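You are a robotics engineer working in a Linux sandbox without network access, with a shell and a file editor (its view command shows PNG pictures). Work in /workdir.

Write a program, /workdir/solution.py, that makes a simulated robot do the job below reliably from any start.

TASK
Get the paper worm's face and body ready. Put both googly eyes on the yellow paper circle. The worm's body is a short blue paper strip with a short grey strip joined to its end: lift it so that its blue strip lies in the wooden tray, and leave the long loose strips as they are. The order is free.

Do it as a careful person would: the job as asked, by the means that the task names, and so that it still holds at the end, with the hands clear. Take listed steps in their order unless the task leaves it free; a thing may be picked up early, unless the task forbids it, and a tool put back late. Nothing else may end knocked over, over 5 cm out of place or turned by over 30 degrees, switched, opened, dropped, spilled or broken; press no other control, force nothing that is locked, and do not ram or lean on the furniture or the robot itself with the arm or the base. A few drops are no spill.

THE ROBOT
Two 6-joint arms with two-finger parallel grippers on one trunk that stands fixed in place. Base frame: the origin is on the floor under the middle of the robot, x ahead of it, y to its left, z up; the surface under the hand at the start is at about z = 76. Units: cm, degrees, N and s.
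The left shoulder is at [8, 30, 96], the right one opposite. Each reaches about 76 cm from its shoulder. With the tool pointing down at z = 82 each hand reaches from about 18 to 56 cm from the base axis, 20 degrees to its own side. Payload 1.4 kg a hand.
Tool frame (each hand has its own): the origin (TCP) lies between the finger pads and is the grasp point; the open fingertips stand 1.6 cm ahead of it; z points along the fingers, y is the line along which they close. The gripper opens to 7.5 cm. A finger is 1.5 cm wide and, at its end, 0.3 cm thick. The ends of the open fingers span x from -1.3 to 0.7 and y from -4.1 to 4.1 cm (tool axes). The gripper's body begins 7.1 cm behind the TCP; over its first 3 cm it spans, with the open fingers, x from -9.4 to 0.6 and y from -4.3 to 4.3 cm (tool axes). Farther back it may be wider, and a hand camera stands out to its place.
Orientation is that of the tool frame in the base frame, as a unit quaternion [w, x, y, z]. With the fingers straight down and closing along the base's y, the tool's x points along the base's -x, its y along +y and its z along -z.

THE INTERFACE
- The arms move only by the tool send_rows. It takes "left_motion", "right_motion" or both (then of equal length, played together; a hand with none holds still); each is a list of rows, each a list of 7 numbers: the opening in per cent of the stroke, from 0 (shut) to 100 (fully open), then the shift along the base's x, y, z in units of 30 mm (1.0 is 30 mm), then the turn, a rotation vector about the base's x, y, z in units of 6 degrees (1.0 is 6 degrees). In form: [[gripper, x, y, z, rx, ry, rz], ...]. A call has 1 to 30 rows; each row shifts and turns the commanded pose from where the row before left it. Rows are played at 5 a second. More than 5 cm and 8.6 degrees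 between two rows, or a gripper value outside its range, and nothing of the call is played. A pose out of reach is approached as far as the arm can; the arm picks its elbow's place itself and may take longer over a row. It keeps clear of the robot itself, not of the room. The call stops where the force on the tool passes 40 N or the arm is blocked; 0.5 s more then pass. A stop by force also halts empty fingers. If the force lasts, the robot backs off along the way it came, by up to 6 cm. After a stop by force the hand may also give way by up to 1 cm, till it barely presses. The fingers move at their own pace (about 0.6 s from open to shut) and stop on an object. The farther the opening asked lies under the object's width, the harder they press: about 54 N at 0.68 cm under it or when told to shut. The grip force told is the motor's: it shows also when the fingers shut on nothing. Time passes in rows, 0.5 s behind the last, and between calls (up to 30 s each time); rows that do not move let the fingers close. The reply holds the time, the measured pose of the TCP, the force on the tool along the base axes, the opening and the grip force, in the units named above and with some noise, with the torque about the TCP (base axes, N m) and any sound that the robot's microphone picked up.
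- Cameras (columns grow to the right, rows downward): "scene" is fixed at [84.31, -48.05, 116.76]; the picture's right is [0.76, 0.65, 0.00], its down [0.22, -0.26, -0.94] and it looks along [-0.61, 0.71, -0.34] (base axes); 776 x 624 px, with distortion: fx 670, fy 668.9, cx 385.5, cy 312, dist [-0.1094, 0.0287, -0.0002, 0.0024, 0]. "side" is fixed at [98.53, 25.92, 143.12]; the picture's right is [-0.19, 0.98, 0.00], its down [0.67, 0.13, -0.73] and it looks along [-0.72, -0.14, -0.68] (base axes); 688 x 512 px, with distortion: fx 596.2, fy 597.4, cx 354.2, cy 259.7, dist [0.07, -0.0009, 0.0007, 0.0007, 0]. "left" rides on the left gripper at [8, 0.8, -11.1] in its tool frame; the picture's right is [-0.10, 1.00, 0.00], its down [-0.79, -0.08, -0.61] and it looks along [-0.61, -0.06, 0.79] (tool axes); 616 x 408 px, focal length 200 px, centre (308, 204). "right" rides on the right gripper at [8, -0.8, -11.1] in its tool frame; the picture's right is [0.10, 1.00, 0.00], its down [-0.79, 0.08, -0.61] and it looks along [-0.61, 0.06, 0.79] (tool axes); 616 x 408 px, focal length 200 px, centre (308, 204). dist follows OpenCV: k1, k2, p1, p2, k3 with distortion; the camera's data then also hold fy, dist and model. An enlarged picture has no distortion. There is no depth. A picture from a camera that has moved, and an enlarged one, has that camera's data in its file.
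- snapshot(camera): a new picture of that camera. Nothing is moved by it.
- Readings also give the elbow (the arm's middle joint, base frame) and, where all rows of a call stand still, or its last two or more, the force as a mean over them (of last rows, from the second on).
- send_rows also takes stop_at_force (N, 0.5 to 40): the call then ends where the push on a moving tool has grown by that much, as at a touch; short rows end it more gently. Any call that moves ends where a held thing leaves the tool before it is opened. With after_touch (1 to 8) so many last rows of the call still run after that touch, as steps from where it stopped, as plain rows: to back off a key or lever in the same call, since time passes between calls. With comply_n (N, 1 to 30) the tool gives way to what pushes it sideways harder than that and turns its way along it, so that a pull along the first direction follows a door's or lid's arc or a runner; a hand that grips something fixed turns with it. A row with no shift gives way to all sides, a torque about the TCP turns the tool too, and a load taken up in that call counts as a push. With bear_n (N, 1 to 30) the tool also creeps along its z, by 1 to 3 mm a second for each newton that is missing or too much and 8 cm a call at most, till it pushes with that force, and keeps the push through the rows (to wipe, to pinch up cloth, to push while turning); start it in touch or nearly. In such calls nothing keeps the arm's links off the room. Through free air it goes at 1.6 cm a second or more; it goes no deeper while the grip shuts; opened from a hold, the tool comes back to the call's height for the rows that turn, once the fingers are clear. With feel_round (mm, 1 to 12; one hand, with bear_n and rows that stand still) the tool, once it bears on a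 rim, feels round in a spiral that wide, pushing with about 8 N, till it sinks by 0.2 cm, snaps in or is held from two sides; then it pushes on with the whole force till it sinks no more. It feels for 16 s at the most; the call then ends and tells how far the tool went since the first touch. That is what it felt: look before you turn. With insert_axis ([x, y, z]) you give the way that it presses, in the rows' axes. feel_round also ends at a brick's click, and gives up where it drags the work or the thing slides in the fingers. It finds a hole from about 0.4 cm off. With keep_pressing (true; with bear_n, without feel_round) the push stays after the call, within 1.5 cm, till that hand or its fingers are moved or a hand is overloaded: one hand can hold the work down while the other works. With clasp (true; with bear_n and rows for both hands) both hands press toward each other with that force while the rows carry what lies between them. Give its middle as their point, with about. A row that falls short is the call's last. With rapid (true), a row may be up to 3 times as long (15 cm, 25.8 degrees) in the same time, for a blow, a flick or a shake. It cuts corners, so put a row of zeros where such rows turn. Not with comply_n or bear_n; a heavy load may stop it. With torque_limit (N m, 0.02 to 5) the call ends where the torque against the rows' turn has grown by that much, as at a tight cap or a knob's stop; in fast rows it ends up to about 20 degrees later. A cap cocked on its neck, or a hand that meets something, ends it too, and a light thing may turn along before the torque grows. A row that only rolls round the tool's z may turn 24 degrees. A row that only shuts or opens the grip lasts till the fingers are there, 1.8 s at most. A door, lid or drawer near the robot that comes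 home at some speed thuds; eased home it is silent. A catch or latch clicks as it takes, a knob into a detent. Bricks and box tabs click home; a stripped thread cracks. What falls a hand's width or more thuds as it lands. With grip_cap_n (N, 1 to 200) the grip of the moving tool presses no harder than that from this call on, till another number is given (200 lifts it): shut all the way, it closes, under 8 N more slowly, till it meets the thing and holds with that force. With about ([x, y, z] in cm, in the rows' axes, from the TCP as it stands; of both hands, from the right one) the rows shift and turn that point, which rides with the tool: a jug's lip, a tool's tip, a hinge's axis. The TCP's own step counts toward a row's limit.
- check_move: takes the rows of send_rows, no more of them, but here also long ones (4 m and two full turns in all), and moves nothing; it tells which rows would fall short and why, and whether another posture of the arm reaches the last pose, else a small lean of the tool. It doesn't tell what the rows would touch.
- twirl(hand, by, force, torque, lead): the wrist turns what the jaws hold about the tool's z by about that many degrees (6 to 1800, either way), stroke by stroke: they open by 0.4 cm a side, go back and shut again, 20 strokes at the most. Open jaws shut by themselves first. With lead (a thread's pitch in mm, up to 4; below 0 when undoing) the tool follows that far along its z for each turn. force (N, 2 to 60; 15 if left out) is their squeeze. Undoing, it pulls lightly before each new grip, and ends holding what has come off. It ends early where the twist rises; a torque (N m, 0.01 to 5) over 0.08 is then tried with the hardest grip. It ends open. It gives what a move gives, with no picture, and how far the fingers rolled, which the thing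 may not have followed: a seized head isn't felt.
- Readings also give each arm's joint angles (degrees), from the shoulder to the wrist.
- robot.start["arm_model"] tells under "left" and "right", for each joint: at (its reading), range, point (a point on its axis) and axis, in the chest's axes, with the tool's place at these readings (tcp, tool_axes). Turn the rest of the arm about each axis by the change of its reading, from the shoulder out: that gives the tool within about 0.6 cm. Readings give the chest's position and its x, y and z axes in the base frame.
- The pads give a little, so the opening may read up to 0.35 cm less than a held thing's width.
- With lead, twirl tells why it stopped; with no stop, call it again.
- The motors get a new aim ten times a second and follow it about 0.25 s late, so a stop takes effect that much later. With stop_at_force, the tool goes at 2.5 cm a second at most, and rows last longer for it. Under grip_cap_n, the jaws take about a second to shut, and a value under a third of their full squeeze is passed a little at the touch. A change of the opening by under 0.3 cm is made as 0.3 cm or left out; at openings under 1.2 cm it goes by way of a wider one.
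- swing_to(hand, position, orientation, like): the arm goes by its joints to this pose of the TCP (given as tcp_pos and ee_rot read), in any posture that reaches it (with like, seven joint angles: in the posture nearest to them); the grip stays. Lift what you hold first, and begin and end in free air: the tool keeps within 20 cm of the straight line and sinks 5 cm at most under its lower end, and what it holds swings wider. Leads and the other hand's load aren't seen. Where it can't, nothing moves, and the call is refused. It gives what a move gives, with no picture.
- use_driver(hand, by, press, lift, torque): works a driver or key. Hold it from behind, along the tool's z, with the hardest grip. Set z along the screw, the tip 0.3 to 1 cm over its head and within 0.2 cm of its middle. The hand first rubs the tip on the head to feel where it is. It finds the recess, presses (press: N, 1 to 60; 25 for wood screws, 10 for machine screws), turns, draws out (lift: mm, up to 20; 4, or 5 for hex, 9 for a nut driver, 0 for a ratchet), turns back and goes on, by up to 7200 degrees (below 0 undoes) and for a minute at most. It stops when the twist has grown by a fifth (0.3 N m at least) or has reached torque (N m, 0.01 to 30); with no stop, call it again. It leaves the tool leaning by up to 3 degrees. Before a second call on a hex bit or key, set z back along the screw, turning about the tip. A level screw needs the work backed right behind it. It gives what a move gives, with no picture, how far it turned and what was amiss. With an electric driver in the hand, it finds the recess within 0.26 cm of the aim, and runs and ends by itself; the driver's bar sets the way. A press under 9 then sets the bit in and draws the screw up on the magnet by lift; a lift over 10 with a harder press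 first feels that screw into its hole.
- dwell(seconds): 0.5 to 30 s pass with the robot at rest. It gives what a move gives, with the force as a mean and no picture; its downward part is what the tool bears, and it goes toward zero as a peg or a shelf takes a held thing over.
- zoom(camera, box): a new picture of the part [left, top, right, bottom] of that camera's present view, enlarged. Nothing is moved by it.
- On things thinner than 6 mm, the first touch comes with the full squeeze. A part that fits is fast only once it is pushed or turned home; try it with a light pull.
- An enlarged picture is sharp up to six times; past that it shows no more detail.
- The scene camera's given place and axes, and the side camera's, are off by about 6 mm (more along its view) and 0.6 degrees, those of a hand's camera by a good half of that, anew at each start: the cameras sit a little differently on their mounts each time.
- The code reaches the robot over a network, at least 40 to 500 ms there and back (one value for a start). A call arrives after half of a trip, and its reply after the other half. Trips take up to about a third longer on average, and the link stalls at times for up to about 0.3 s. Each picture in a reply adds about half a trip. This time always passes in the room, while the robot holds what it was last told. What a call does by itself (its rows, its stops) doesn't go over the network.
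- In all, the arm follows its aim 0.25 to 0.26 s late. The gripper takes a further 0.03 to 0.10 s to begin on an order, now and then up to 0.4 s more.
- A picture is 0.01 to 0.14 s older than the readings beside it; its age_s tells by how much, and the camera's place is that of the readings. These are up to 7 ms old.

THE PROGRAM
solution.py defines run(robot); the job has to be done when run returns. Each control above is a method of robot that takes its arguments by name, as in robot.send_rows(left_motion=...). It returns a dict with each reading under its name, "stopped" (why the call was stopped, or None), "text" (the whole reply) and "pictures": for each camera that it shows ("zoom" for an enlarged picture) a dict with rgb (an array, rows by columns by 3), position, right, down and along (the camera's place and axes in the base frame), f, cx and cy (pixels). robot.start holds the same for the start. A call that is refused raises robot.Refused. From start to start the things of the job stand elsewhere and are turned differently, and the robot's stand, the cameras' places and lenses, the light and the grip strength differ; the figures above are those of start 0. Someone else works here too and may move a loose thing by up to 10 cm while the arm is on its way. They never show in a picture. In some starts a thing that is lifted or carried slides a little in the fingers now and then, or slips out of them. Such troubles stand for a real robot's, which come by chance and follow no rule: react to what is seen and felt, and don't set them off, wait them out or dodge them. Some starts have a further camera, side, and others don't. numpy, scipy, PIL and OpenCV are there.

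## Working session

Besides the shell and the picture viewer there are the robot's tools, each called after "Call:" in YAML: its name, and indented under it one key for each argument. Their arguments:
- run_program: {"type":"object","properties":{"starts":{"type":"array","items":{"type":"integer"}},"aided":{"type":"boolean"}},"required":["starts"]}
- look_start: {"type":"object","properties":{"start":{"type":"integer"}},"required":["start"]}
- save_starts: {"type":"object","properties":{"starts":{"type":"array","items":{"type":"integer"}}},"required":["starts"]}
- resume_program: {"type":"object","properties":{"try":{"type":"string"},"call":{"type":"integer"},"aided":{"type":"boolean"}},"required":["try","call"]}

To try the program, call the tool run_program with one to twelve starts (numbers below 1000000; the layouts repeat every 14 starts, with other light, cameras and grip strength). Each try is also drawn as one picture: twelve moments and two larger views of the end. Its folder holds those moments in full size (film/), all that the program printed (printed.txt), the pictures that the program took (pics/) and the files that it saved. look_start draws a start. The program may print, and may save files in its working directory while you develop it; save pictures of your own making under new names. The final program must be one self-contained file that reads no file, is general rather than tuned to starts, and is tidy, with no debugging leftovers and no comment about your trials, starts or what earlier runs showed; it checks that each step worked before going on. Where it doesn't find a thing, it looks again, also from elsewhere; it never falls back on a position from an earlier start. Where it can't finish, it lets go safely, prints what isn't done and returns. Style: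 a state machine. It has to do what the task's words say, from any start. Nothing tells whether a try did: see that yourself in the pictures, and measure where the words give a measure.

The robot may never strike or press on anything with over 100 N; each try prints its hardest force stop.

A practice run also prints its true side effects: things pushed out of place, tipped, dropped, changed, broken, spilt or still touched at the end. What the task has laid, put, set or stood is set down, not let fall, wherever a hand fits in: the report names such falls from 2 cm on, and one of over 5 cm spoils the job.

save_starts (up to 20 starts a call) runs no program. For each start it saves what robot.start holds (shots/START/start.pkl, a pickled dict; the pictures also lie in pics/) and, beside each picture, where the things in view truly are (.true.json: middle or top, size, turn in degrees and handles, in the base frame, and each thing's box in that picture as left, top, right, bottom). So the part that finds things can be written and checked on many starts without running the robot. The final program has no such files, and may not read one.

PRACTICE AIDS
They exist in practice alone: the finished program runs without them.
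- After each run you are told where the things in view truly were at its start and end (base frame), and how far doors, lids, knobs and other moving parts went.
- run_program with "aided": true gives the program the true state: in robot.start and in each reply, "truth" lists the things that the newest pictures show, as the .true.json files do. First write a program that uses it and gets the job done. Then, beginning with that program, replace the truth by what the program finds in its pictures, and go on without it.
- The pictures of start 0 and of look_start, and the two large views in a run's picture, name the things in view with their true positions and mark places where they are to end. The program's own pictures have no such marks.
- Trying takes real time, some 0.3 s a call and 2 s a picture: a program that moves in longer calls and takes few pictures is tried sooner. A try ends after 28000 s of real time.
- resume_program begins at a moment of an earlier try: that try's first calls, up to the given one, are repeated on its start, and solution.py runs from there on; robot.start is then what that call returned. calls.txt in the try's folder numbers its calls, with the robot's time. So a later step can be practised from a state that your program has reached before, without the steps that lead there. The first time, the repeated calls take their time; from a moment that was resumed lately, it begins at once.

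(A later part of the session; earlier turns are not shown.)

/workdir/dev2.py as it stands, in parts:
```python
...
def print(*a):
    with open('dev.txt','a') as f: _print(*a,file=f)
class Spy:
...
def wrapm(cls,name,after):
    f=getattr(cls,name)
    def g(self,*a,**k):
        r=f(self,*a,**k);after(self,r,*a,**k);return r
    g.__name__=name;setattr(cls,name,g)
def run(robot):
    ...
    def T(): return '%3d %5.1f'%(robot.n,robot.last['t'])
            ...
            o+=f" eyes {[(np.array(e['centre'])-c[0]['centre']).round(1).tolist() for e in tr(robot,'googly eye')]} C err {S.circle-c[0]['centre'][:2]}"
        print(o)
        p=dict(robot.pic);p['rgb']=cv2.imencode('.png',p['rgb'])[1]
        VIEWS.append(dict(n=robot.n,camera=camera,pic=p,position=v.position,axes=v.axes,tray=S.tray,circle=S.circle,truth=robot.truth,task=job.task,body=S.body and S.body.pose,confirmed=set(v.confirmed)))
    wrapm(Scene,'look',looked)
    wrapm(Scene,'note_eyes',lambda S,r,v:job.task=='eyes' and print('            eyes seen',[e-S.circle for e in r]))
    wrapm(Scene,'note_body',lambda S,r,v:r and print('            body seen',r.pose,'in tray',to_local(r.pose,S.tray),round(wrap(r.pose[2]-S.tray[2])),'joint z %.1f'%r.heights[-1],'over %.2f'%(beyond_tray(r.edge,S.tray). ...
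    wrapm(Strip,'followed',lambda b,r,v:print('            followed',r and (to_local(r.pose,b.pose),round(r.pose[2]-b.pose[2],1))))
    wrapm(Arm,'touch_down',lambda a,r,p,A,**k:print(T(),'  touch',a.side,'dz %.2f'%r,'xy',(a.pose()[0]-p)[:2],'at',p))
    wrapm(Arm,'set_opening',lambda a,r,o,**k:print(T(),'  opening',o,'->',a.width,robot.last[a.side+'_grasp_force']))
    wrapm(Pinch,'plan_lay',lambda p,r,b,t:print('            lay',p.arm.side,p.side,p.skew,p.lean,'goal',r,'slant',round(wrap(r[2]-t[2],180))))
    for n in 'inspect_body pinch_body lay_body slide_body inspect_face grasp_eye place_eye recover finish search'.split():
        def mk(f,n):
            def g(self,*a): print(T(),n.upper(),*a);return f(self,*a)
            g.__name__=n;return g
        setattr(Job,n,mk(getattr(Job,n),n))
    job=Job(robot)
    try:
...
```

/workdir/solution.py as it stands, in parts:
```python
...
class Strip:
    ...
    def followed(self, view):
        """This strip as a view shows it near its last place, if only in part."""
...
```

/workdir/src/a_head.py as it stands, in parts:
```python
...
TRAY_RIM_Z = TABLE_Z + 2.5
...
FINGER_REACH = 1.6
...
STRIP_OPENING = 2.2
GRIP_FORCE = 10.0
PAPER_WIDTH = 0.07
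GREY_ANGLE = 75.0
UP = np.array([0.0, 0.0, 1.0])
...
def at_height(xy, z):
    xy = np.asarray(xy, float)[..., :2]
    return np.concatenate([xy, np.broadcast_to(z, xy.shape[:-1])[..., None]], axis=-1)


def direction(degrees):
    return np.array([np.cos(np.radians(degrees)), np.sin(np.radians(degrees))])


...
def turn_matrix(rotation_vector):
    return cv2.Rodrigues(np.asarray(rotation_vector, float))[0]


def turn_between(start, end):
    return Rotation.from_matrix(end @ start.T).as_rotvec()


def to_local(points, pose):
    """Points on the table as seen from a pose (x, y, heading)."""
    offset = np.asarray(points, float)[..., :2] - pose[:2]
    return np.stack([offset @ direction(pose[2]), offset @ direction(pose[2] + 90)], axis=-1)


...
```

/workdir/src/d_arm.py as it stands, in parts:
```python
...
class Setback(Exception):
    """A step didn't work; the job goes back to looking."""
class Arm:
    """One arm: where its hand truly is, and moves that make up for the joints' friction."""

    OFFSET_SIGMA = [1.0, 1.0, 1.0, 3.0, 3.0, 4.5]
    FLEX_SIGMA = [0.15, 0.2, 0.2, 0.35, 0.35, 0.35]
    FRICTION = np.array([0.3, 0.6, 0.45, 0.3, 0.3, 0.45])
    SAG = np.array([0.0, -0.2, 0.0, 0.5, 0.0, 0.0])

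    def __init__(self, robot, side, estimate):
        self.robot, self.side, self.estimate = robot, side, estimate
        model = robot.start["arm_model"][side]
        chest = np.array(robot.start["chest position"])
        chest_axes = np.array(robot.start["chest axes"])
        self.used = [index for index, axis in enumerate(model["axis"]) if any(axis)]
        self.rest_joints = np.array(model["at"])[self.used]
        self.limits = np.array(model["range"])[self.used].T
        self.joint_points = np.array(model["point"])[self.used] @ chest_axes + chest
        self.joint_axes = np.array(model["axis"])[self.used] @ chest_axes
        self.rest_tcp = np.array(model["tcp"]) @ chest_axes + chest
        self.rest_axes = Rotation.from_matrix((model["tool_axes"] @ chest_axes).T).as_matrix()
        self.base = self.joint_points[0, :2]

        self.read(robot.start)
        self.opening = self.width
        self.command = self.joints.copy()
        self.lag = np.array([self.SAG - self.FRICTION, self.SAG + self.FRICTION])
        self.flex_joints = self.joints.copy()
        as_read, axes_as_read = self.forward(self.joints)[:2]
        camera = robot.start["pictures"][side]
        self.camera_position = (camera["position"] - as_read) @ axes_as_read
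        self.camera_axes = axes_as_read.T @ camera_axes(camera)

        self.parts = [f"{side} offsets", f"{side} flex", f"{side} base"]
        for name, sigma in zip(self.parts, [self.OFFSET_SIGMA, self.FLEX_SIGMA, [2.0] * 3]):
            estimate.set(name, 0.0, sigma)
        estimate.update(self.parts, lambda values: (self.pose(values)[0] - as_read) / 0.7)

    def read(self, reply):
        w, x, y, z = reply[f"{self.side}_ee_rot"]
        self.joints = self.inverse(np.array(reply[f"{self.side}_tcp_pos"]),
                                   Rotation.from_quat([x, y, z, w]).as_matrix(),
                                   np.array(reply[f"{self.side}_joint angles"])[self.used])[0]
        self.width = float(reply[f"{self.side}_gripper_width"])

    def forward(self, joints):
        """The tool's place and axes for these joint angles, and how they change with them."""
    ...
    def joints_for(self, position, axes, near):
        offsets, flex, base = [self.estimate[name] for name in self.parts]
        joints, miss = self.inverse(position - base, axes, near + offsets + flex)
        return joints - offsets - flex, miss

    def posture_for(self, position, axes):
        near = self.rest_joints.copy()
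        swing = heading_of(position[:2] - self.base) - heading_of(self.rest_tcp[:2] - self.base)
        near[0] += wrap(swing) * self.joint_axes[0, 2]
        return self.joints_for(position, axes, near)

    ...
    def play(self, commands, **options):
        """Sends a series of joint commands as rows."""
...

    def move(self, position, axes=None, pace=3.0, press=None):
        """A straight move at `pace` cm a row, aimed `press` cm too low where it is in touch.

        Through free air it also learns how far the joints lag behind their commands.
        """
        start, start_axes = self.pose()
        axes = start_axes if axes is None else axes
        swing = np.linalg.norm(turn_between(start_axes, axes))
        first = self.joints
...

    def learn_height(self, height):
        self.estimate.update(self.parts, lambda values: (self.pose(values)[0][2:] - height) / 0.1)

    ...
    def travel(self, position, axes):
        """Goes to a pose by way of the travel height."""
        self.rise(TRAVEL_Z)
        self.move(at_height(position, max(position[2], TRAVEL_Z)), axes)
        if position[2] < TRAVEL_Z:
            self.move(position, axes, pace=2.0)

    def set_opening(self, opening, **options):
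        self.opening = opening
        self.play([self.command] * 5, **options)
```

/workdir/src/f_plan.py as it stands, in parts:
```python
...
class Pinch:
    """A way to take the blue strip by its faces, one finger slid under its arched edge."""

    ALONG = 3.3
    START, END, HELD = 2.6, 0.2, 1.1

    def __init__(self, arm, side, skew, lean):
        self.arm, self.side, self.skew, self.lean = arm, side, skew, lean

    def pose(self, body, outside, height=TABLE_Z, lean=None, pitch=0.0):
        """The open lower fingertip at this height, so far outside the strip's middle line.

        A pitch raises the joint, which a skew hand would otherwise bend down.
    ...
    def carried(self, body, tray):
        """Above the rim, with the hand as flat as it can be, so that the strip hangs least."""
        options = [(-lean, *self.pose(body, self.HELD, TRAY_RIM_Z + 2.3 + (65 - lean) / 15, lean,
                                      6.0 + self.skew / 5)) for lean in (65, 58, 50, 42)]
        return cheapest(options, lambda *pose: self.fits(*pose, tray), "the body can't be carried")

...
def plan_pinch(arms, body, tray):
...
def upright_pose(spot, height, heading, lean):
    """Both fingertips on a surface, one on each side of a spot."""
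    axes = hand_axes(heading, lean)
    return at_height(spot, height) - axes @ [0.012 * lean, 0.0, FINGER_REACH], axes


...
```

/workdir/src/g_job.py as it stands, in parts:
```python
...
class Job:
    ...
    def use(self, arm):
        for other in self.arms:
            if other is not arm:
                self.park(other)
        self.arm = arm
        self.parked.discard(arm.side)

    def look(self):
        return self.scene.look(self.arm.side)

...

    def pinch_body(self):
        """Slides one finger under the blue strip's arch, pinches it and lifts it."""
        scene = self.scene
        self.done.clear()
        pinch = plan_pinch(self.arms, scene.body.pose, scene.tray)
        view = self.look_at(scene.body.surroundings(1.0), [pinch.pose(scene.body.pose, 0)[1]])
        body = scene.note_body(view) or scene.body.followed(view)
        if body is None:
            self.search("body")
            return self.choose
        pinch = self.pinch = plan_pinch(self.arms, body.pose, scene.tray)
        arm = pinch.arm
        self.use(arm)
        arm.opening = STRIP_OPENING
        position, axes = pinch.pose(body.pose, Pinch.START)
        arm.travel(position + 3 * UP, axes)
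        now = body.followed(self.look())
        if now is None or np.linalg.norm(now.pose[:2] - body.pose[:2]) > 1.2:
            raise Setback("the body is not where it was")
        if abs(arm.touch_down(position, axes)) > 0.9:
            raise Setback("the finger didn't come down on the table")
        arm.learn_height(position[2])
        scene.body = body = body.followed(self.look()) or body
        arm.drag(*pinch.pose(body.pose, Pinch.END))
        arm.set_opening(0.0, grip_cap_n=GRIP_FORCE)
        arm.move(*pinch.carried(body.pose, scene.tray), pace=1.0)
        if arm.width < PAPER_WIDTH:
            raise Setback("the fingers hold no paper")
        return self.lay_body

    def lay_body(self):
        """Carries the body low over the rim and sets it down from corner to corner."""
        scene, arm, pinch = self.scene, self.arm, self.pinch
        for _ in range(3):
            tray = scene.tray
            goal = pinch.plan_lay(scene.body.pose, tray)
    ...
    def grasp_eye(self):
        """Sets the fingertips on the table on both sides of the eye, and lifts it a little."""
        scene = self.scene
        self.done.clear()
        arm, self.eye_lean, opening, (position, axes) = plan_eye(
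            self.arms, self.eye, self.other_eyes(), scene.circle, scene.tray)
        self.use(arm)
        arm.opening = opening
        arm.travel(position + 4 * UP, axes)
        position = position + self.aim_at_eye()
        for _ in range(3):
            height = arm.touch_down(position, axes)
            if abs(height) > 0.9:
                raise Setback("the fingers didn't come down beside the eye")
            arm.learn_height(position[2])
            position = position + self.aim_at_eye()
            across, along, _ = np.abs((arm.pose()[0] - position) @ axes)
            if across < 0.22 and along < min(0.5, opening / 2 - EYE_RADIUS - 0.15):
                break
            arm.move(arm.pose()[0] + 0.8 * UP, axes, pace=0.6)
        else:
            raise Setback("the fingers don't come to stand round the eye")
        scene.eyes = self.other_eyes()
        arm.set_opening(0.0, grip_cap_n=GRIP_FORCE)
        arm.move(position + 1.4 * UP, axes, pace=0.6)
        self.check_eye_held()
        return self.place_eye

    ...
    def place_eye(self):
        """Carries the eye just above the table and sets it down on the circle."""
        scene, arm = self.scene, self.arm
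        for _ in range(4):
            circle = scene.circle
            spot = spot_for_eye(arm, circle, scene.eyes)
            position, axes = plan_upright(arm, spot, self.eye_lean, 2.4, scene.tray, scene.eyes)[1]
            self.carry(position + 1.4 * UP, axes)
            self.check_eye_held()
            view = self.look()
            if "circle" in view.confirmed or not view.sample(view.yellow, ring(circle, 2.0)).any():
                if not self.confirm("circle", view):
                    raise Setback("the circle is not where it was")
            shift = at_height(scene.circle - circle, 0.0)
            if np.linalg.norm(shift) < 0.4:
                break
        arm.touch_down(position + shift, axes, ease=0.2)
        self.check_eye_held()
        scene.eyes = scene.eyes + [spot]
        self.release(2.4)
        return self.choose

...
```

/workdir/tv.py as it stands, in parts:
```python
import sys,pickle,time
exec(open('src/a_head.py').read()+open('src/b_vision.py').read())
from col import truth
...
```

```bash
cd /workdir && python - <<'E'
def sub(f,a,b):
    s=open(f).read();assert s.count(a)==1,(f,a,s.count(a));open(f,'w').write(s.replace(a,b))
s=open('src/d_arm.py').read()
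a=s.index('    def move(');b=s.index('    def learn_height')
s=s[:a]+'''    def push_for(self, force):
        """How far the joints' commands must lie beyond them to press down with this force."""
        position, _, points, axes = self.forward(self.joints)
        return np.degrees(-force * np.cross(axes, position - points)[:, 2] / self.STIFFNESS)

    def move(self, position, axes=None, pace=3.0, force=0.0):
        """A straight move at `pace` cm a row that ends pressing down with `force` newtons.

        Through free air it also learns how far the joints lag behind their commands.
        """
        start, start_axes = self.pose()
        axes = start_axes if axes is None else axes
        swing = np.linalg.norm(turn_between(start_axes, axes))
        first, first_push, push = self.joints, self.push, self.push_for(force)
        last = (self.posture_for(position, axes) if swing > 0.5
                else self.joints_for(position, axes, first))[0]
        count = int(np.ceil(max(np.linalg.norm(position - start), 25 * swing) / pace + 1e-6))
        shares = np.arange(1, count + 1) / count
        if count > 2:
            shares = np.r_[0.4, np.arange(1.2, count - 1), count - 1, count - 0.3, count] / count
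        lag = np.clip(self.command - first - first_push, self.lag[0] - 0.2, self.lag[1] + 0.2)
        joints, way, commands = first, np.zeros(6), []
        for share in shares:
            between = first + share * (last - first)
            turned = (self.pose(joints=between)[1] if swing > 0.5
                      else turn_matrix(share * turn_between(start_axes, axes)) @ start_axes)
            goal = self.joints_for(start + share * (position - start), turned, between)[0]
            stride = (goal - joints) / 0.08
            lag = lag + (np.where(stride > 0, *self.lag[::-1]) - lag) * np.minimum(abs(stride), 1)
            way = np.clip(way + stride, -1, 1)
            joints = goal
            self.push = first_push + share * (push - first_push) if force else push
            commands.append(np.clip(goal + lag + self.push, self.limits[0] + 0.2, self.limits[1] - 0.2))
        self.play(commands + commands[-1:])
        if not force and not first_push.any():
            error = np.clip(joints - self.joints, -1, 1) * (abs(way) > 0.9)
            self.lag = np.sort(self.lag + error * np.where([way < 0, way > 0], 0.8, 0.4), axis=0)

    def settle(self, position, axes, within=0.15, pace=3.0):
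        for _ in range(4):
            self.move(position, axes, pace)
            if np.linalg.norm(self.pose()[0] - position) < within:
                break

    def touch_down(self, position, axes):
        """Lowers the hand till it rests, pressing lightly. Gives its height over `position`."""
        self.settle(position + 1.1 * UP, axes)
        for depth in (0.2, 0.8):
            self.move(position - depth * UP, axes, pace=0.35, force=TOUCH_FORCE)
            height = self.pose()[0][2] - position[2]
            if height > -depth - 0.1:
                return height
        raise Setback("the hand met nothing where the surface should be")

    def drag(self, position, axes):
        """Slides the resting hand to a pose at the same height."""
        aim = at_height(position, self.pose()[0][2] - 0.1)
        for _ in range(3):
            self.move(aim, axes, pace=0.6, force=TOUCH_FORCE)
            short = (position - self.pose()[0]) * [1, 1, 0]
            if not 0.3 < np.linalg.norm(short) < 2.0:
                break
            aim = aim + 0.8 * short

'''+s[b:]
open('src/d_arm.py','w').write(s)
sub('src/d_arm.py','''    SAG = np.array([0.0, -0.2, 0.0, 0.5, 0.0, 0.0])
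''','''    SAG = np.array([0.0, -0.1, 0.0, 0.2, 0.0, 0.0])
    STIFFNESS = 100 * np.array([80.0, 80.0, 80.0, 12.0, 12.0, 12.0])
''')
sub('src/d_arm.py','''        self.command = self.joints.copy()
        self.lag =''','''        self.command, self.push = self.joints.copy(), np.zeros(6)
        self.lag =''')
sub('src/d_arm.py','''                self.command = self.joints.copy()
                raise''','''                self.command, self.push = self.joints.copy(), np.zeros(6)
                raise''')
sub('src/d_arm.py','FRICTION = np.array([0.3, 0.6, 0.45, 0.3, 0.3, 0.45])','FRICTION = np.array([0.22, 0.7, 0.4, 0.3, 0.3, 0.3])')
sub('src/a_head.py','GRIP_FORCE = 10.0\n','GRIP_FORCE = 10.0\nTOUCH_FORCE = 2.5\n')
sub('src/f_plan.py','START, END, HELD = 2.6, 0.2, 1.1','START, END, HELD = 2.8, 0.1, 1.1')
sub('src/f_plan.py','''        options = [(-lean, *self.pose(body, self.HELD, TRAY_RIM_Z + 2.3 + (65 - lean) / 15, lean,
                                      6.0 + self.skew / 5)) for lean in (65, 58, 50, 42)]''','''        options = [(-lean, *self.pose(body, self.HELD, TRAY_RIM_Z + 2.0, lean, 3.0 + self.skew / 5))
                   for lean in (65, 58, 50, 42)]''')
s=open('src/g_job.py').read()
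a=s.index('        pinch = self.pinch = plan_pinch(');b=s.index("        arm.set_opening(0.0, grip_cap_n=GRIP_FORCE)\n        arm.move(*pinch.carried")
s=s[:a]+'''        scene.body = body
        pinch = self.pinch = plan_pinch(self.arms, body.pose, scene.tray)
        arm = pinch.arm
        self.use(arm)
        arm.opening = STRIP_OPENING
        position, axes = pinch.pose(body.pose, Pinch.START)
        arm.travel(position + 3 * UP, axes)
        position, axes = pinch.pose(self.track_body(), Pinch.START)
        if abs(arm.touch_down(position, axes)) > 0.9:
            raise Setback("the finger didn't come down on the table")
        arm.learn_height(position[2])
        arm.drag(*pinch.pose(self.track_body(), Pinch.END))
'''+s[b:]
s=s.replace("pinch.carried(body.pose, scene.tray)","pinch.carried(scene.body.pose, scene.tray)")
s=s.replace('''    def pinch_body(self):''','''    def track_body(self):
        """Looks from close by, which tells well where the strip lies sideways, but not lengthways."""
        body = self.scene.body
        now = body.followed(self.look())
        if now is None or np.any(abs(to_local(now.pose, body.pose)) > [2.5, 1.0]) \\
                or abs(now.pose[2] - body.pose[2]) > 8:
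            raise Setback("the body is not where it was")
        now.pose[:2] -= to_local(now.pose, body.pose)[0] * direction(now.pose[2])
        self.scene.body = now
        return now.pose

    def pinch_body(self):''')
s=s.replace('''        arm.touch_down(position + shift, axes, ease=0.2)
''','''        arm.touch_down(position + shift, axes)
        arm.move(arm.pose()[0] + 0.15 * UP, axes)
''')
s=s.replace("if across < 0.22 and","if across < 0.4 - self.eye_lean / 130 and")
open('src/g_job.py','w').write(s)
sub('src/f_plan.py','axes @ [0.012 * lean, 0.0, FINGER_REACH]','axes @ [0.015 * lean - 0.1, 0.0, FINGER_REACH]')
sub('dev2.py',"    wrapm(Arm,'set_opening'","    wrapm(Arm,'drag',lambda a,r,p,A:print(T(),'  drag err',a.pose()[0]-p,np.degrees(turn_between(A,a.pose()[1])),robot.last[a.side+'_wrist_force']))\n    wrapm(Arm,'set_opening'")
sub('dev2.py',"'xy',(a.pose()[0]-p)[:2],'at',p)","'xy',(a.pose()[0]-p)[:2],'at',p,'rot',np.degrees(turn_between(A,a.pose()[1])).round(1),robot.last[a.side+'_wrist_force'])")
E
cat > sm.sh <<'E'
for d in "$@"; do echo "== $d"; grep -E 'touch|drag|Setback|Not done|SEARCH|SLIDE|strip .* 0\.[0-8]|opening 0|cpu|Error' $d/dev.txt | cut -c1-140; grep -E 'body seen' $d/dev.txt | tail -1;  grep -E 'look .*strip' $d/dev.txt | tail -1|cut -c20-; grep -E 'look .*eyes' $d/dev.txt | tail -1|cut -c20-; done
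E
cat src/*.py dev2.py > solution.py; python -c "import solution"
```

```text
(no output)
```

Call:
run_program:
  starts: [11,6,7,3]
  aided: true

```text
start 11: the program ran to its end; ended at 149 s after 80 calls; force stops 0; side effects: none; picture: runs/017_start11/film.png
truly, at the start (base frame, cm): googly eye middle [39.0, 7.0, 76.2], turned -90.0 degrees; paper circle middle [48.0, 3.0, 76.0], its own corners [[46.1, 4.9, 76.0], [46.1, 1.1, 76.0], [49.9, 1.1, 76.0], [49.9, 4.9, 76.0]], 100% lying open; googly eye middle [39.0, -1.0, 76.2], turned -90.0 degrees; folded paper strip middle [69.4, 16.8, 76.4], its own corners [[58.7, 14.1, 76.0], [73.9, 16.1, 76.2], [77.1, 19.4, 76.3], [58.6, 16.8, 76.1]], 94% lying open; wooden tray top [47.0, 20.9, 76.5], turned 101.0 degrees; wooden tray middle [47.0, 20.9, 77.2], turned 101.0 degrees; pen cap middle [59.7, 50.5, 76.6], turned -171.0 degrees; felt pen middle [58.8, 55.9, 76.6], turned -171.0 degrees; paper strip middle [73.8, 30.9, 76.1], its own corners [[88.7, 29.6, 76.2], [59.4, 34.6, 76.2], [59.0, 31.9, 76.1], [88.2, 27.1, 76.1]], 100% lying open; paper strip middle [74.1, 31.8, 76.1], its own corners [[89.0, 32.8, 76.3], [59.3, 33.1, 76.1], [59.3, 30.5, 76.1], [89.0, 30.6, 76.2]], 100% lying open; paper strip middle [74.2, 34.6, 76.0], its own corners [[89.1, 35.7, 76.1], [59.3, 35.9, 76.1], [59.3, 33.3, 76.1], [89.0, 33.1, 76.1]], 100% lying open; paper strip middle [74.2, 37.2, 76.1], its own corners [[89.0, 38.1, 76.1], [59.3, 38.5, 76.2], [59.3, 36.0, 76.2], [89.1, 35.9, 76.1]], 100% lying open; paper strip middle [73.6, 38.2, 76.1], its own corners [[88.0, 41.2, 76.1], [58.7, 37.5, 76.1], [59.2, 34.9, 76.3], [88.6, 38.6, 76.0]], 100% lying open; paper strip middle [73.6, 40.0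, 76.1], its own corners [[87.5, 44.8, 76.1], [59.0, 37.7, 76.1], [59.7, 35.2, 76.0], [88.1, 42.2, 76.1]], 100% lying open; folded paper strip middle [76.0, 23.8, 76.5], its own corners [[75.7, 32.1, 76.3], [73.8, 15.9, 76.2], [76.8, 19.5, 76.3], [79.1, 34.4, 76.1]], 94% lying open; peg's sprung half middle [69.2, 53.4, 77.1], turned to -0.0 degrees (shut 0.0, open 14.0)
truly, at the end (base frame, cm): googly eye middle [47.0, 3.0, 76.2], turned -71.0 degrees; paper circle middle [47.8, 2.6, 76.0], its own corners [[46.0, 4.5, 76.0], [45.9, 0.7, 76.0], [49.7, 0.6, 76.0], [49.8, 4.4, 76.0]], 100% lying open; googly eye middle [49.0, 1.9, 76.2], turned -81.0 degrees; folded paper strip middle [47.4, 20.0, 77.2], its own corners [[39.2, 27.3, 76.5], [49.6, 15.9, 76.8], [54.0, 15.1, 78.2], [41.4, 29.0, 76.6]], 96% lying open; wooden tray top [47.0, 20.9, 76.5], turned 101.0 degrees; wooden tray middle [47.0, 20.9, 77.2], turned 101.0 degrees
truly, parts that move: peg's sprung half turns from 0 (shut) to 14 (open) degrees: -0 at the start, -0 to -0 on the way, -0 at the end; glue stick knob turns from 0 (shut) to 360 (open) degrees: -0 at the start, -0 to -0 on the way, -0 at the end

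start 6: the program ran to its end; ended at 193 s after 98 calls; force stops 0; side effects: none; picture: runs/017_start6/film.png
truly, at the start (base frame, cm): googly eye middle [39.0, 2.0, 76.2], turned -90.0 degrees; paper circle middle [48.0, -2.0, 76.0], its own corners [[46.1, -0.1, 76.0], [46.1, -3.9, 76.0], [49.9, -3.9, 76.0], [49.9, -0.1, 76.0]], 100% lying open; googly eye middle [39.0, -6.0, 76.2], turned -90.0 degrees; folded paper strip middle [69.4, 11.8, 76.4], its own corners [[58.7, 9.1, 76.0], [73.9, 11.1, 76.2], [77.1, 14.4, 76.3], [58.6, 11.8, 76.1]], 94% lying open; wooden tray top [47.3, 23.2, 76.5], turned -178.0 degrees; wooden tray middle [47.3, 23.2, 77.2], turned -178.0 degrees; glue cap middle [69.0, -22.0, 83.4], turned -90.0 degrees; glue stick middle [69.0, -22.0, 80.3], turned -90.0 degrees; glue stick knob middle [69.0, -22.0, 76.6], turned to -0.0 degrees (shut 0.0, open 360.0)
truly, at the end (base frame, cm): googly eye middle [47.5, -2.0, 76.2], turned -87.0 degrees; paper circle middle [48.1, -2.6, 76.0], its own corners [[46.1, -0.7, 76.0], [46.2, -4.6, 76.0], [50.0, -4.5, 76.0], [49.9, -0.7, 76.0]], 100% lying open; googly eye middle [48.8, -3.4, 76.2], turned -80.0 degrees; folded paper strip middle [48.4, 22.5, 77.1], its own corners [[38.5, 27.2, 76.5], [51.7, 19.2, 76.6], [56.0, 19.6, 78.1], [40.1, 29.4, 76.6]], 97% lying open; wooden tray top [47.3, 23.2, 76.5], turned -178.0 degrees; wooden tray middle [47.3, 23.2, 77.2], turned -178.0 degrees
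truly, parts that move: glue stick knob turns from 0 (shut) to 360 (open) degrees: -0 at the start, -0 to -0 on the way, -0 at the end; peg's sprung half turns from 0 (shut) to 14 (open) degrees: -0 at the start, -0 to -0 on the way, -0 at the end

start 7: the program ran to its end; ended at 236 s after 169 calls; force stops 0; side effects: none; picture: runs/017_start7/film.png
truly, at the start (base frame, cm): googly eye middle [39.0, -3.0, 76.2], turned -90.0 degrees; paper circle middle [48.0, -7.0, 76.0], its own corners [[46.1, -5.1, 76.0], [46.1, -8.9, 76.0], [49.9, -8.9, 76.0], [49.9, -5.1, 76.0]], 100% lying open; googly eye middle [39.0, -11.0, 76.2], turned -90.0 degrees; folded paper strip middle [69.4, 6.8, 76.4], its own corners [[58.7, 4.1, 76.0], [73.9, 6.1, 76.2], [77.1, 9.4, 76.3], [58.6, 6.8, 76.1]], 94% lying open; wooden tray top [46.0, 14.5, 76.5], turned 67.0 degrees; wooden tray middle [46.0, 14.5, 77.2], turned 67.0 degrees; glue cap middle [69.0, -27.0, 83.4], turned -90.0 degrees; glue stick middle [69.0, -27.0, 80.3], turned -90.0 degrees; glue stick knob middle [69.0, -27.0, 76.6], turned to -0.0 degrees (shut 0.0, open 360.0); paper slip middle [61.5, -47.0, 76.0], its own corners [[57.4, -42.0, 76.0], [58.2, -52.5, 76.0], [65.5, -52.0, 76.0], [64.8, -41.5, 76.0]], 100% lying open; paper strip middle [73.7, -9.6, 76.1], its own corners [[83.0, 2.2, 76.1], [62.8, -19.6, 76.1], [64.6, -21.4, 76.1], [84.8, 0.5, 76.1]], 100% lying open
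truly, at the end (base frame, cm): googly eye middle [47.9, -8.6, 76.2], turned -81.0 degrees; paper circle middle [47.3, -7.8, 76.0], its own corners [[45.5, -5.9, 76.0], [45.4, -9.7, 76.0], [49.2, -9.8, 76.0], [49.3, -6.0, 76.0]], 100% lying open; googly eye middle [46.7, -6.7, 76.2], turned -82.0 degrees; folded paper strip middle [46.8, 15.8, 77.2], its own corners [[39.2, 7.8, 76.5], [51.1, 17.8, 76.8], [51.9, 22.1, 78.3], [37.6, 10.0, 76.6]], 97% lying open; wooden tray top [46.0, 14.5, 76.5], turned 67.0 degrees; folded paper strip middle [48.7, 25.1, 77.9], its own corners [[44.3, 31.9, 76.9], [51.0, 17.6, 76.7], [51.7, 22.0, 78.2], [46.2, 35.4, 76.1]], 93% lying open
truly, parts that move: glue stick knob turns from 0 (shut) to 360 (open) degrees: -0 at the start, -0 to -0 on the way, -0 at the end

start 3: the program ran to its end; ended at 126 s after 80 calls; force stops 0; side effects: none; picture: runs/017_start3/film.png
truly, at the start (base frame, cm): googly eye middle [29.0, 7.0, 76.2], turned -90.0 degrees; paper circle middle [38.0, 3.0, 76.0], its own corners [[36.1, 4.9, 76.0], [36.1, 1.1, 76.0], [39.9, 1.1, 76.0], [39.9, 4.9, 76.0]], 100% lying open; googly eye middle [29.0, -1.0, 76.2], turned -90.0 degrees; folded paper strip middle [59.4, 16.8, 76.4], its own corners [[48.7, 14.1, 76.0], [63.9, 16.1, 76.2], [67.1, 19.5, 76.3], [48.6, 16.8, 76.1]], 94% lying open; wooden tray top [30.0, 21.3, 76.5], turned 93.0 degrees; wooden tray middle [30.0, 21.3, 77.2], turned 93.0 degrees; pen cap middle [49.7, 50.5, 76.6], turned -171.0 degrees; glue cap middle [59.0, -17.0, 83.4], turned -90.0 degrees; felt pen middle [48.8, 55.9, 76.6], turned -171.0 degrees; glue stick middle [59.0, -17.0, 80.3], turned -90.0 degrees; paper strip middle [63.8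, 30.9, 76.1], its own corners [[78.7, 29.6, 76.2], [49.4, 34.6, 76.2], [49.0, 31.9, 76.1], [78.2, 27.1, 76.1]], 100% lying open; paper strip middle [63.6, 38.2, 76.1], its own corners [[78.0, 41.2, 76.1], [48.7, 37.5, 76.1], [49.2, 34.9, 76.3], [78.6, 38.6, 76.0]], 100% lying open; paper strip middle [64.2, 37.2, 76.1], its own corners [[79.0, 38.1, 76.1], [49.3, 38.5, 76.2], [49.3, 36.0, 76.2], [79.1, 35.9, 76.1]], 100% lying open; paper strip middle [64.1, 31.8, 76.1], its own corners [[79.0, 32.8, 76.3], [49.3, 33.1, 76.1], [49.3, 30.5, 76.1], [79.0, 30.6, 76.2]], 100% lying open; paper strip middle [64.2, 34.6, 76.0], its own corners [[79.1, 35.7, 76.1], [49.3, 35.9, 76.1], [49.3, 33.3, 76.1], [79.0, 33.1, 76.1]], 100% lying open; paper strip middle [63.6, 40.0, 76.1], its own corners [[77.5, 44.8, 76.1], [49.0, 37.7, 76.1], [49.7, 35.2, 76.0], [78.1, 42.2, 76.1]], 100% lying open
truly, at the end (base frame, cm): googly eye middle [36.7, 4.2, 76.2], turned -90.0 degrees; paper circle middle [37.8, 3.1, 76.0], its own corners [[35.9, 5.0, 76.0], [35.9, 1.2, 76.0], [39.7, 1.2, 76.0], [39.7, 5.0, 76.0]], 100% lying open; googly eye middle [38.2, 2.8, 76.2], turned -80.0 degrees; folded paper strip middle [30.7, 19.4, 77.4], its own corners [[23.1, 27.4, 76.5], [32.5, 15.1, 77.3], [36.8, 14.0, 78.4], [25.5, 28.8, 76.6]], 98% lying open; wooden tray top [30.0, 21.3, 76.5], turned 93.0 degrees; wooden tray middle [30.0, 21.3, 77.2], turned 93.0 degrees; folded paper strip middle [39.9, 17.1, 77.9], its own corners [[46.8, 21.4, 76.8], [32.2, 15.2, 77.2], [36.7, 14.3, 78.3], [50.4, 19.5, 76.1]], 93% lying open; glue cap middle [59.0, -17.0, 83.4], turned -90.0 degrees
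truly, parts that move: peg's sprung half turns from 0 (shut) to 14 (open) degrees: -0 at the start, -0 to -0 on the way, -0 at the end; glue stick knob turns from 0 (shut) to 360 (open) degrees: -0 at the start, -0 to -0 on the way, -0 at the end
```

```bash
cd /workdir && sh sm.sh runs/017_*
```

```text
== runs/017_start11
 13  24.2   touch left dz 0.14 xy [-0.13 -0.03] at [69.06 20.77 77.95] rot [-0.2  0.1 -0.3] [-4.4, 1.0, 4.6]
 17  32.1   drag err [0.19 0.28 0.14] [ 0.25 -1.01  2.24] [5.6, 3.5, -0.4]
 18  34.9   opening 0.0 -> 0.15 10.7
 21  42.6   look left ['circle', 'tray'] strip [[8.4, 3.5, 78.9], [-5.0, -1.9, 80.0], [-6.2, -6.3, 80.3], [9.2, 1.4, 80.4]] z81.1 0.82
 37  74.9   touch left dz 0.07 xy [-0.1   0.11] at [38.95  7.4  77.58] rot [0.2 0.2 0.3] [1.9, -1.3, 6.1]
 39  78.8   opening 0.0 -> 1.43 11.3
 44  87.5   touch left dz 0.30 xy [-0.22  0.09] at [47.03  3.76 77.58] rot [0.4 0.5 0. ] [1.1, -1.5, 6.3]
 61 113.1   touch left dz 0.27 xy [-0.06  0.16] at [38.88 -0.52 77.57] rot [0.3 0.4 0.1] [-2.3, 3.1, 8.4]
 63 117.1   opening 0.0 -> 1.4 12.3
 68 125.3   touch left dz 0.40 xy [ 0.01 -0.07] at [48.82  2.46 77.57] rot [-0.1 -0.1 -0.3] [0.1, -0.2, 7.5]
cpu 5 done {'eyes', 'body'} {'body': 3, 'slides': 0, 'eyes': 3}
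            body seen [ 46.41  21.41 -47.71] in tray [0.34 0.61] -149 joint z 78.6 over -0.48
ft ['circle', 'tray'] strip [[7.8, 6.4, 76.5], [-5.4, -1.6, 76.8], [-7.0, -5.8, 78.2], [9.0, 4.0, 76.6]] z77.2 0.96
ft ['circle'] eyes [[-0.8, 0.4, 0.2], [1.2, -0.7, 0.2]] C err [0.27 0.32]
== runs/017_start3
 11  18.6   touch left dz 0.03 xy [-0.02  0.06] at [59.79 20.4  77.95] rot [-0.4  0.4 -0.4] [-7.3, -0.6, 6.1]
 15  25.4   drag err [-0.05 -0.66  0.12] [ 0.93 -0.45  1.61] [0.9, 3.3, 2.8]
 16  28.1   opening 0.0 -> 0.15 11.6
 19  35.8   look left ['tray'] strip [[8.2, 2.9, 79.5], [-5.4, -2.6, 80.1], [-6.7, -7.0, 80.4], [8.9, 0.7, 81.1]] z81.2 0.8
 36  64.8   touch left dz -0.21 xy [ 0.04 -0.08] at [29.18  6.94 77.6 ] rot [-0.1 -0.1  0.1] [2.5, -0.7, 6.0]
 38  68.3   opening 0.0 -> 1.41 11.7
 46  79.2   touch left dz 0.18 xy [-0.24  0.31] at [37.41  3.71 77.6 ] rot [0.5 0.3 0.1] [-1.7, 1.1, 6.3]
 58  95.6   touch left dz 0.11 xy [ 0.08 -0.04] at [29.19 -1.04 77.6 ] rot [ 0.  -0.  -0.1] [1.7, -2.3, 6.5]
 60  99.1   opening 0.0 -> 1.45 6.1
 68 110.0   touch left dz 0.31 xy [ 0.04 -0.04] at [38.75  2.45 77.6 ] rot [ 0.1  0.  -0.1] [2.4, -3.0, 6.4]
cpu 4 done {'eyes', 'body'} {'body': 3, 'slides': 0, 'eyes': 3}
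            body seen [ 30.09  20.6  -52.63] in tray [-0.71  0.3 ] -146 joint z 78.7 over -0.39
ft ['circle', 'tray'] strip [[6.5, 6.6, 76.5], [-6.3, -2.2, 77.3], [-7.6, -6.4, 78.4], [7.7, 4.1, 76.6]] z77.4 0.98
ft ['circle'] eyes [[-1.1, 1.1, 0.2], [0.4, -0.3, 0.2]] C err [ 0.5  -0.13]
== runs/017_start6
 10  24.7   touch left dz 0.05 xy [-0.05  0.05] at [69.24 14.39 77.95] rot [-0.2  0.2 -0.3] [-6.1, 1.7, 5.6]
 14  32.9   drag err [0.18 0.28 0.2 ] [ 0.   -0.61  1.61] [4.7, 3.2, 1.0]
 15  35.9   opening 0.0 -> 0.14 7.3
 18  43.2   look left ['circle', 'tray'] strip [[7.5, -4.2, 77.1], [-5.0, 2.4, 80.2], [-9.3, 1.3, 81.8], [6.1, -6.5, 77.9]] z80.9 0.88
 33  76.2   touch left dz 0.18 xy [-0.28  0.07] at [38.82  1.77 77.58] rot [ 0.5  0.6 -0.1] [3.7, -1.8, 8.5]
 35  80.7   opening 0.0 -> 1.44 8.2
 43  94.5   touch left dz 0.30 xy [-0.07  0.16] at [47.04 -1.72 77.58] rot [0.1 0.5 0. ] [-0.4, -1.0, 5.9]
 57 117.6   touch left dz 0.38 xy [-0.33  0.17] at [38.84 -6.13 77.57] rot [ 0.5  0.5 -0.2] [-2.6, 4.7, 6.6]
 59 122.0   opening 0.0 -> 1.15 6.1
Setback in grasp_eye: the left arm stopped: stopped in row 1 (left hand): the held thing left the tool; the commanded pose is now the measur
 63 130.8 SEARCH eyes
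 77 152.8   touch left dz 0.39 xy [-0.1   0.03] at [38.62 -6.62 77.57] rot [0.2 0.1 0. ] [0.3, 0.7, 8.7]
 79 156.8   opening 0.0 -> 1.44 6.0
 87 170.6   touch left dz 0.40 xy [-0.08 -0.16] at [48.42 -3.54 77.57] rot [-0.3 -0.1 -0.1] [-6.0, 3.6, 7.0]
cpu 6 done {'eyes', 'body'} {'body': 3, 'slides': 0, 'eyes': 4, ('eyes', 'missed'): 1}
            body seen [ 47.09  23.23 -31.21] in tray [-0.11  0.14] -33 joint z 77.8 over -0.34
ft ['tray'] strip [[8.7, -4.3, 76.5], [-4.3, 4.2, 76.6], [-8.6, 3.9, 78.1], [7.0, -6.4, 76.6]] z77.1 0.97
ft ['circle'] eyes [[-0.6, 0.6, 0.2], [0.7, -0.8, 0.2]] C err [-0.22 -0.27]
== runs/017_start7
 13  20.9   touch left dz 0.41 xy [0.06 0.03] at [69.14  8.38 77.95] rot [-0.2 -0.6 -0.6] [-6.6, 2.1, 5.3]
 17  27.9   drag err [0.37 0.22 0.42] [ 0.29 -0.89  2.65] [5.7, 3.6, 1.2]
 18  30.4   opening 0.0 -> 0.15 12.7
 21  37.5   look left ['tray'] strip [[-7.1, 4.4, 78.1], [5.6, -2.6, 79.9], [9.9, -1.1, 80.6], [-5.9, 6.4, 79.5]] z80.8 0.84
 37  62.8   touch left dz 0.12 xy [-0.21  0.3 ] at [38.27 -3.32 77.57] rot [ 0.2  0.7 -0. ] [-1.2, 0.0, 6.8]
 39  66.5   opening 0.0 -> 0.0 45.3
Setback in grasp_eye: the fingers hold no eye
 43  74.1 SEARCH eyes
 51  84.4   touch left dz 0.30 xy [-0.04  0.23] at [ 38.28 -11.67  77.57] rot [ 0.2  0.1 -0. ] [1.7, -4.5, 7.7]
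 53  87.7   opening 0.0 -> 1.4 13.3
 60  96.5   touch left dz 0.23 xy [-0.16  0.18] at [46.69 -6.93 77.57] rot [ 0.1  0.1 -0.2] [-1.5, 0.8, 6.5]
 75 116.1   touch left dz 0.09 xy [-0.25  0.26] at [38.38 -3.43 77.57] rot [0.4 0.5 0.1] [-2.7, 2.5, 4.9]
Setback in grasp_eye: the left arm stopped: stopped in row 5 (left hand): the held thing left the tool; the commanded pose is now the measur
 80 126.1 SEARCH eyes
 94 144.3   touch left dz 0.08 xy [-0.24  0.3 ] at [38.24 -3.28 77.57] rot [0.7 0.7 0.1] [-1.9, 2.4, 5.8]
101 151.6   touch left dz 0.02 xy [-0.36  0.31] at [37.98 -3.32 77.57] rot [ 0.6  0.7 -0.1] [1.3, 0.1, 8.0]
108 158.8   touch left dz 0.03 xy [-0.27  0.39] at [37.94 -3.36 77.57] rot [0.8 0.6 0. ] [-0.8, -0.1, 6.2]
Setback in grasp_eye: the fingers don't come to stand round the eye
123 179.3   touch left dz 0.08 xy [-0.39  0.15] at [38.18 -3.25 77.57] rot [ 0.5  0.6 -0.3] [-0.1, 0.6, 6.2]
127 183.7   touch left dz 0.04 xy [-0.23  0.13] at [37.87 -3.35 77.57] rot [0.8 0.6 0. ] [1.7, -2.3, 5.7]
133 190.1   touch left dz -0.03 xy [-0.38  0.28] at [37.96 -3.3  77.57] rot [0.2 0.6 0.1] [0.9, -1.3, 7.4]
Setback in grasp_eye: the fingers don't come to stand round the eye
136 193.9 SEARCH eyes
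148 206.1   touch left dz 0.14 xy [-0.13  0.19] at [38.2  -3.61 77.57] rot [0.5 0.3 0.4] [1.5, -0.8, 8.2]
150 209.4   opening 0.0 -> 1.43 7.0
158 220.0   touch left dz 0.29 xy [ 0.   -0.05] at [47.66 -8.72 77.57] rot [ 0.2  0.2 -0.2] [-6.4, 5.6, 5.6]
cpu 11 done {'eyes', 'body'} {'body': 3, 'slides': 0, 'eyes': 7, ('eyes', 'missed'): 3}
            body seen [45.53 14.22 40.3 ] in tray [0.23 0.39] -27 joint z 77.9 over -0.37
ft ['tray'] strip [[-8.8, 3.6, 76.5], [5.0, -3.4, 76.8], [9.3, -2.5, 78.3], [-7.4, 6.0, 76.6]] z77.2 0.97
ft ['circle'] eyes [[0.6, -0.8, 0.2], [-0.6, 1.1, 0.2]] C err [ 0.11 -0.46]
```

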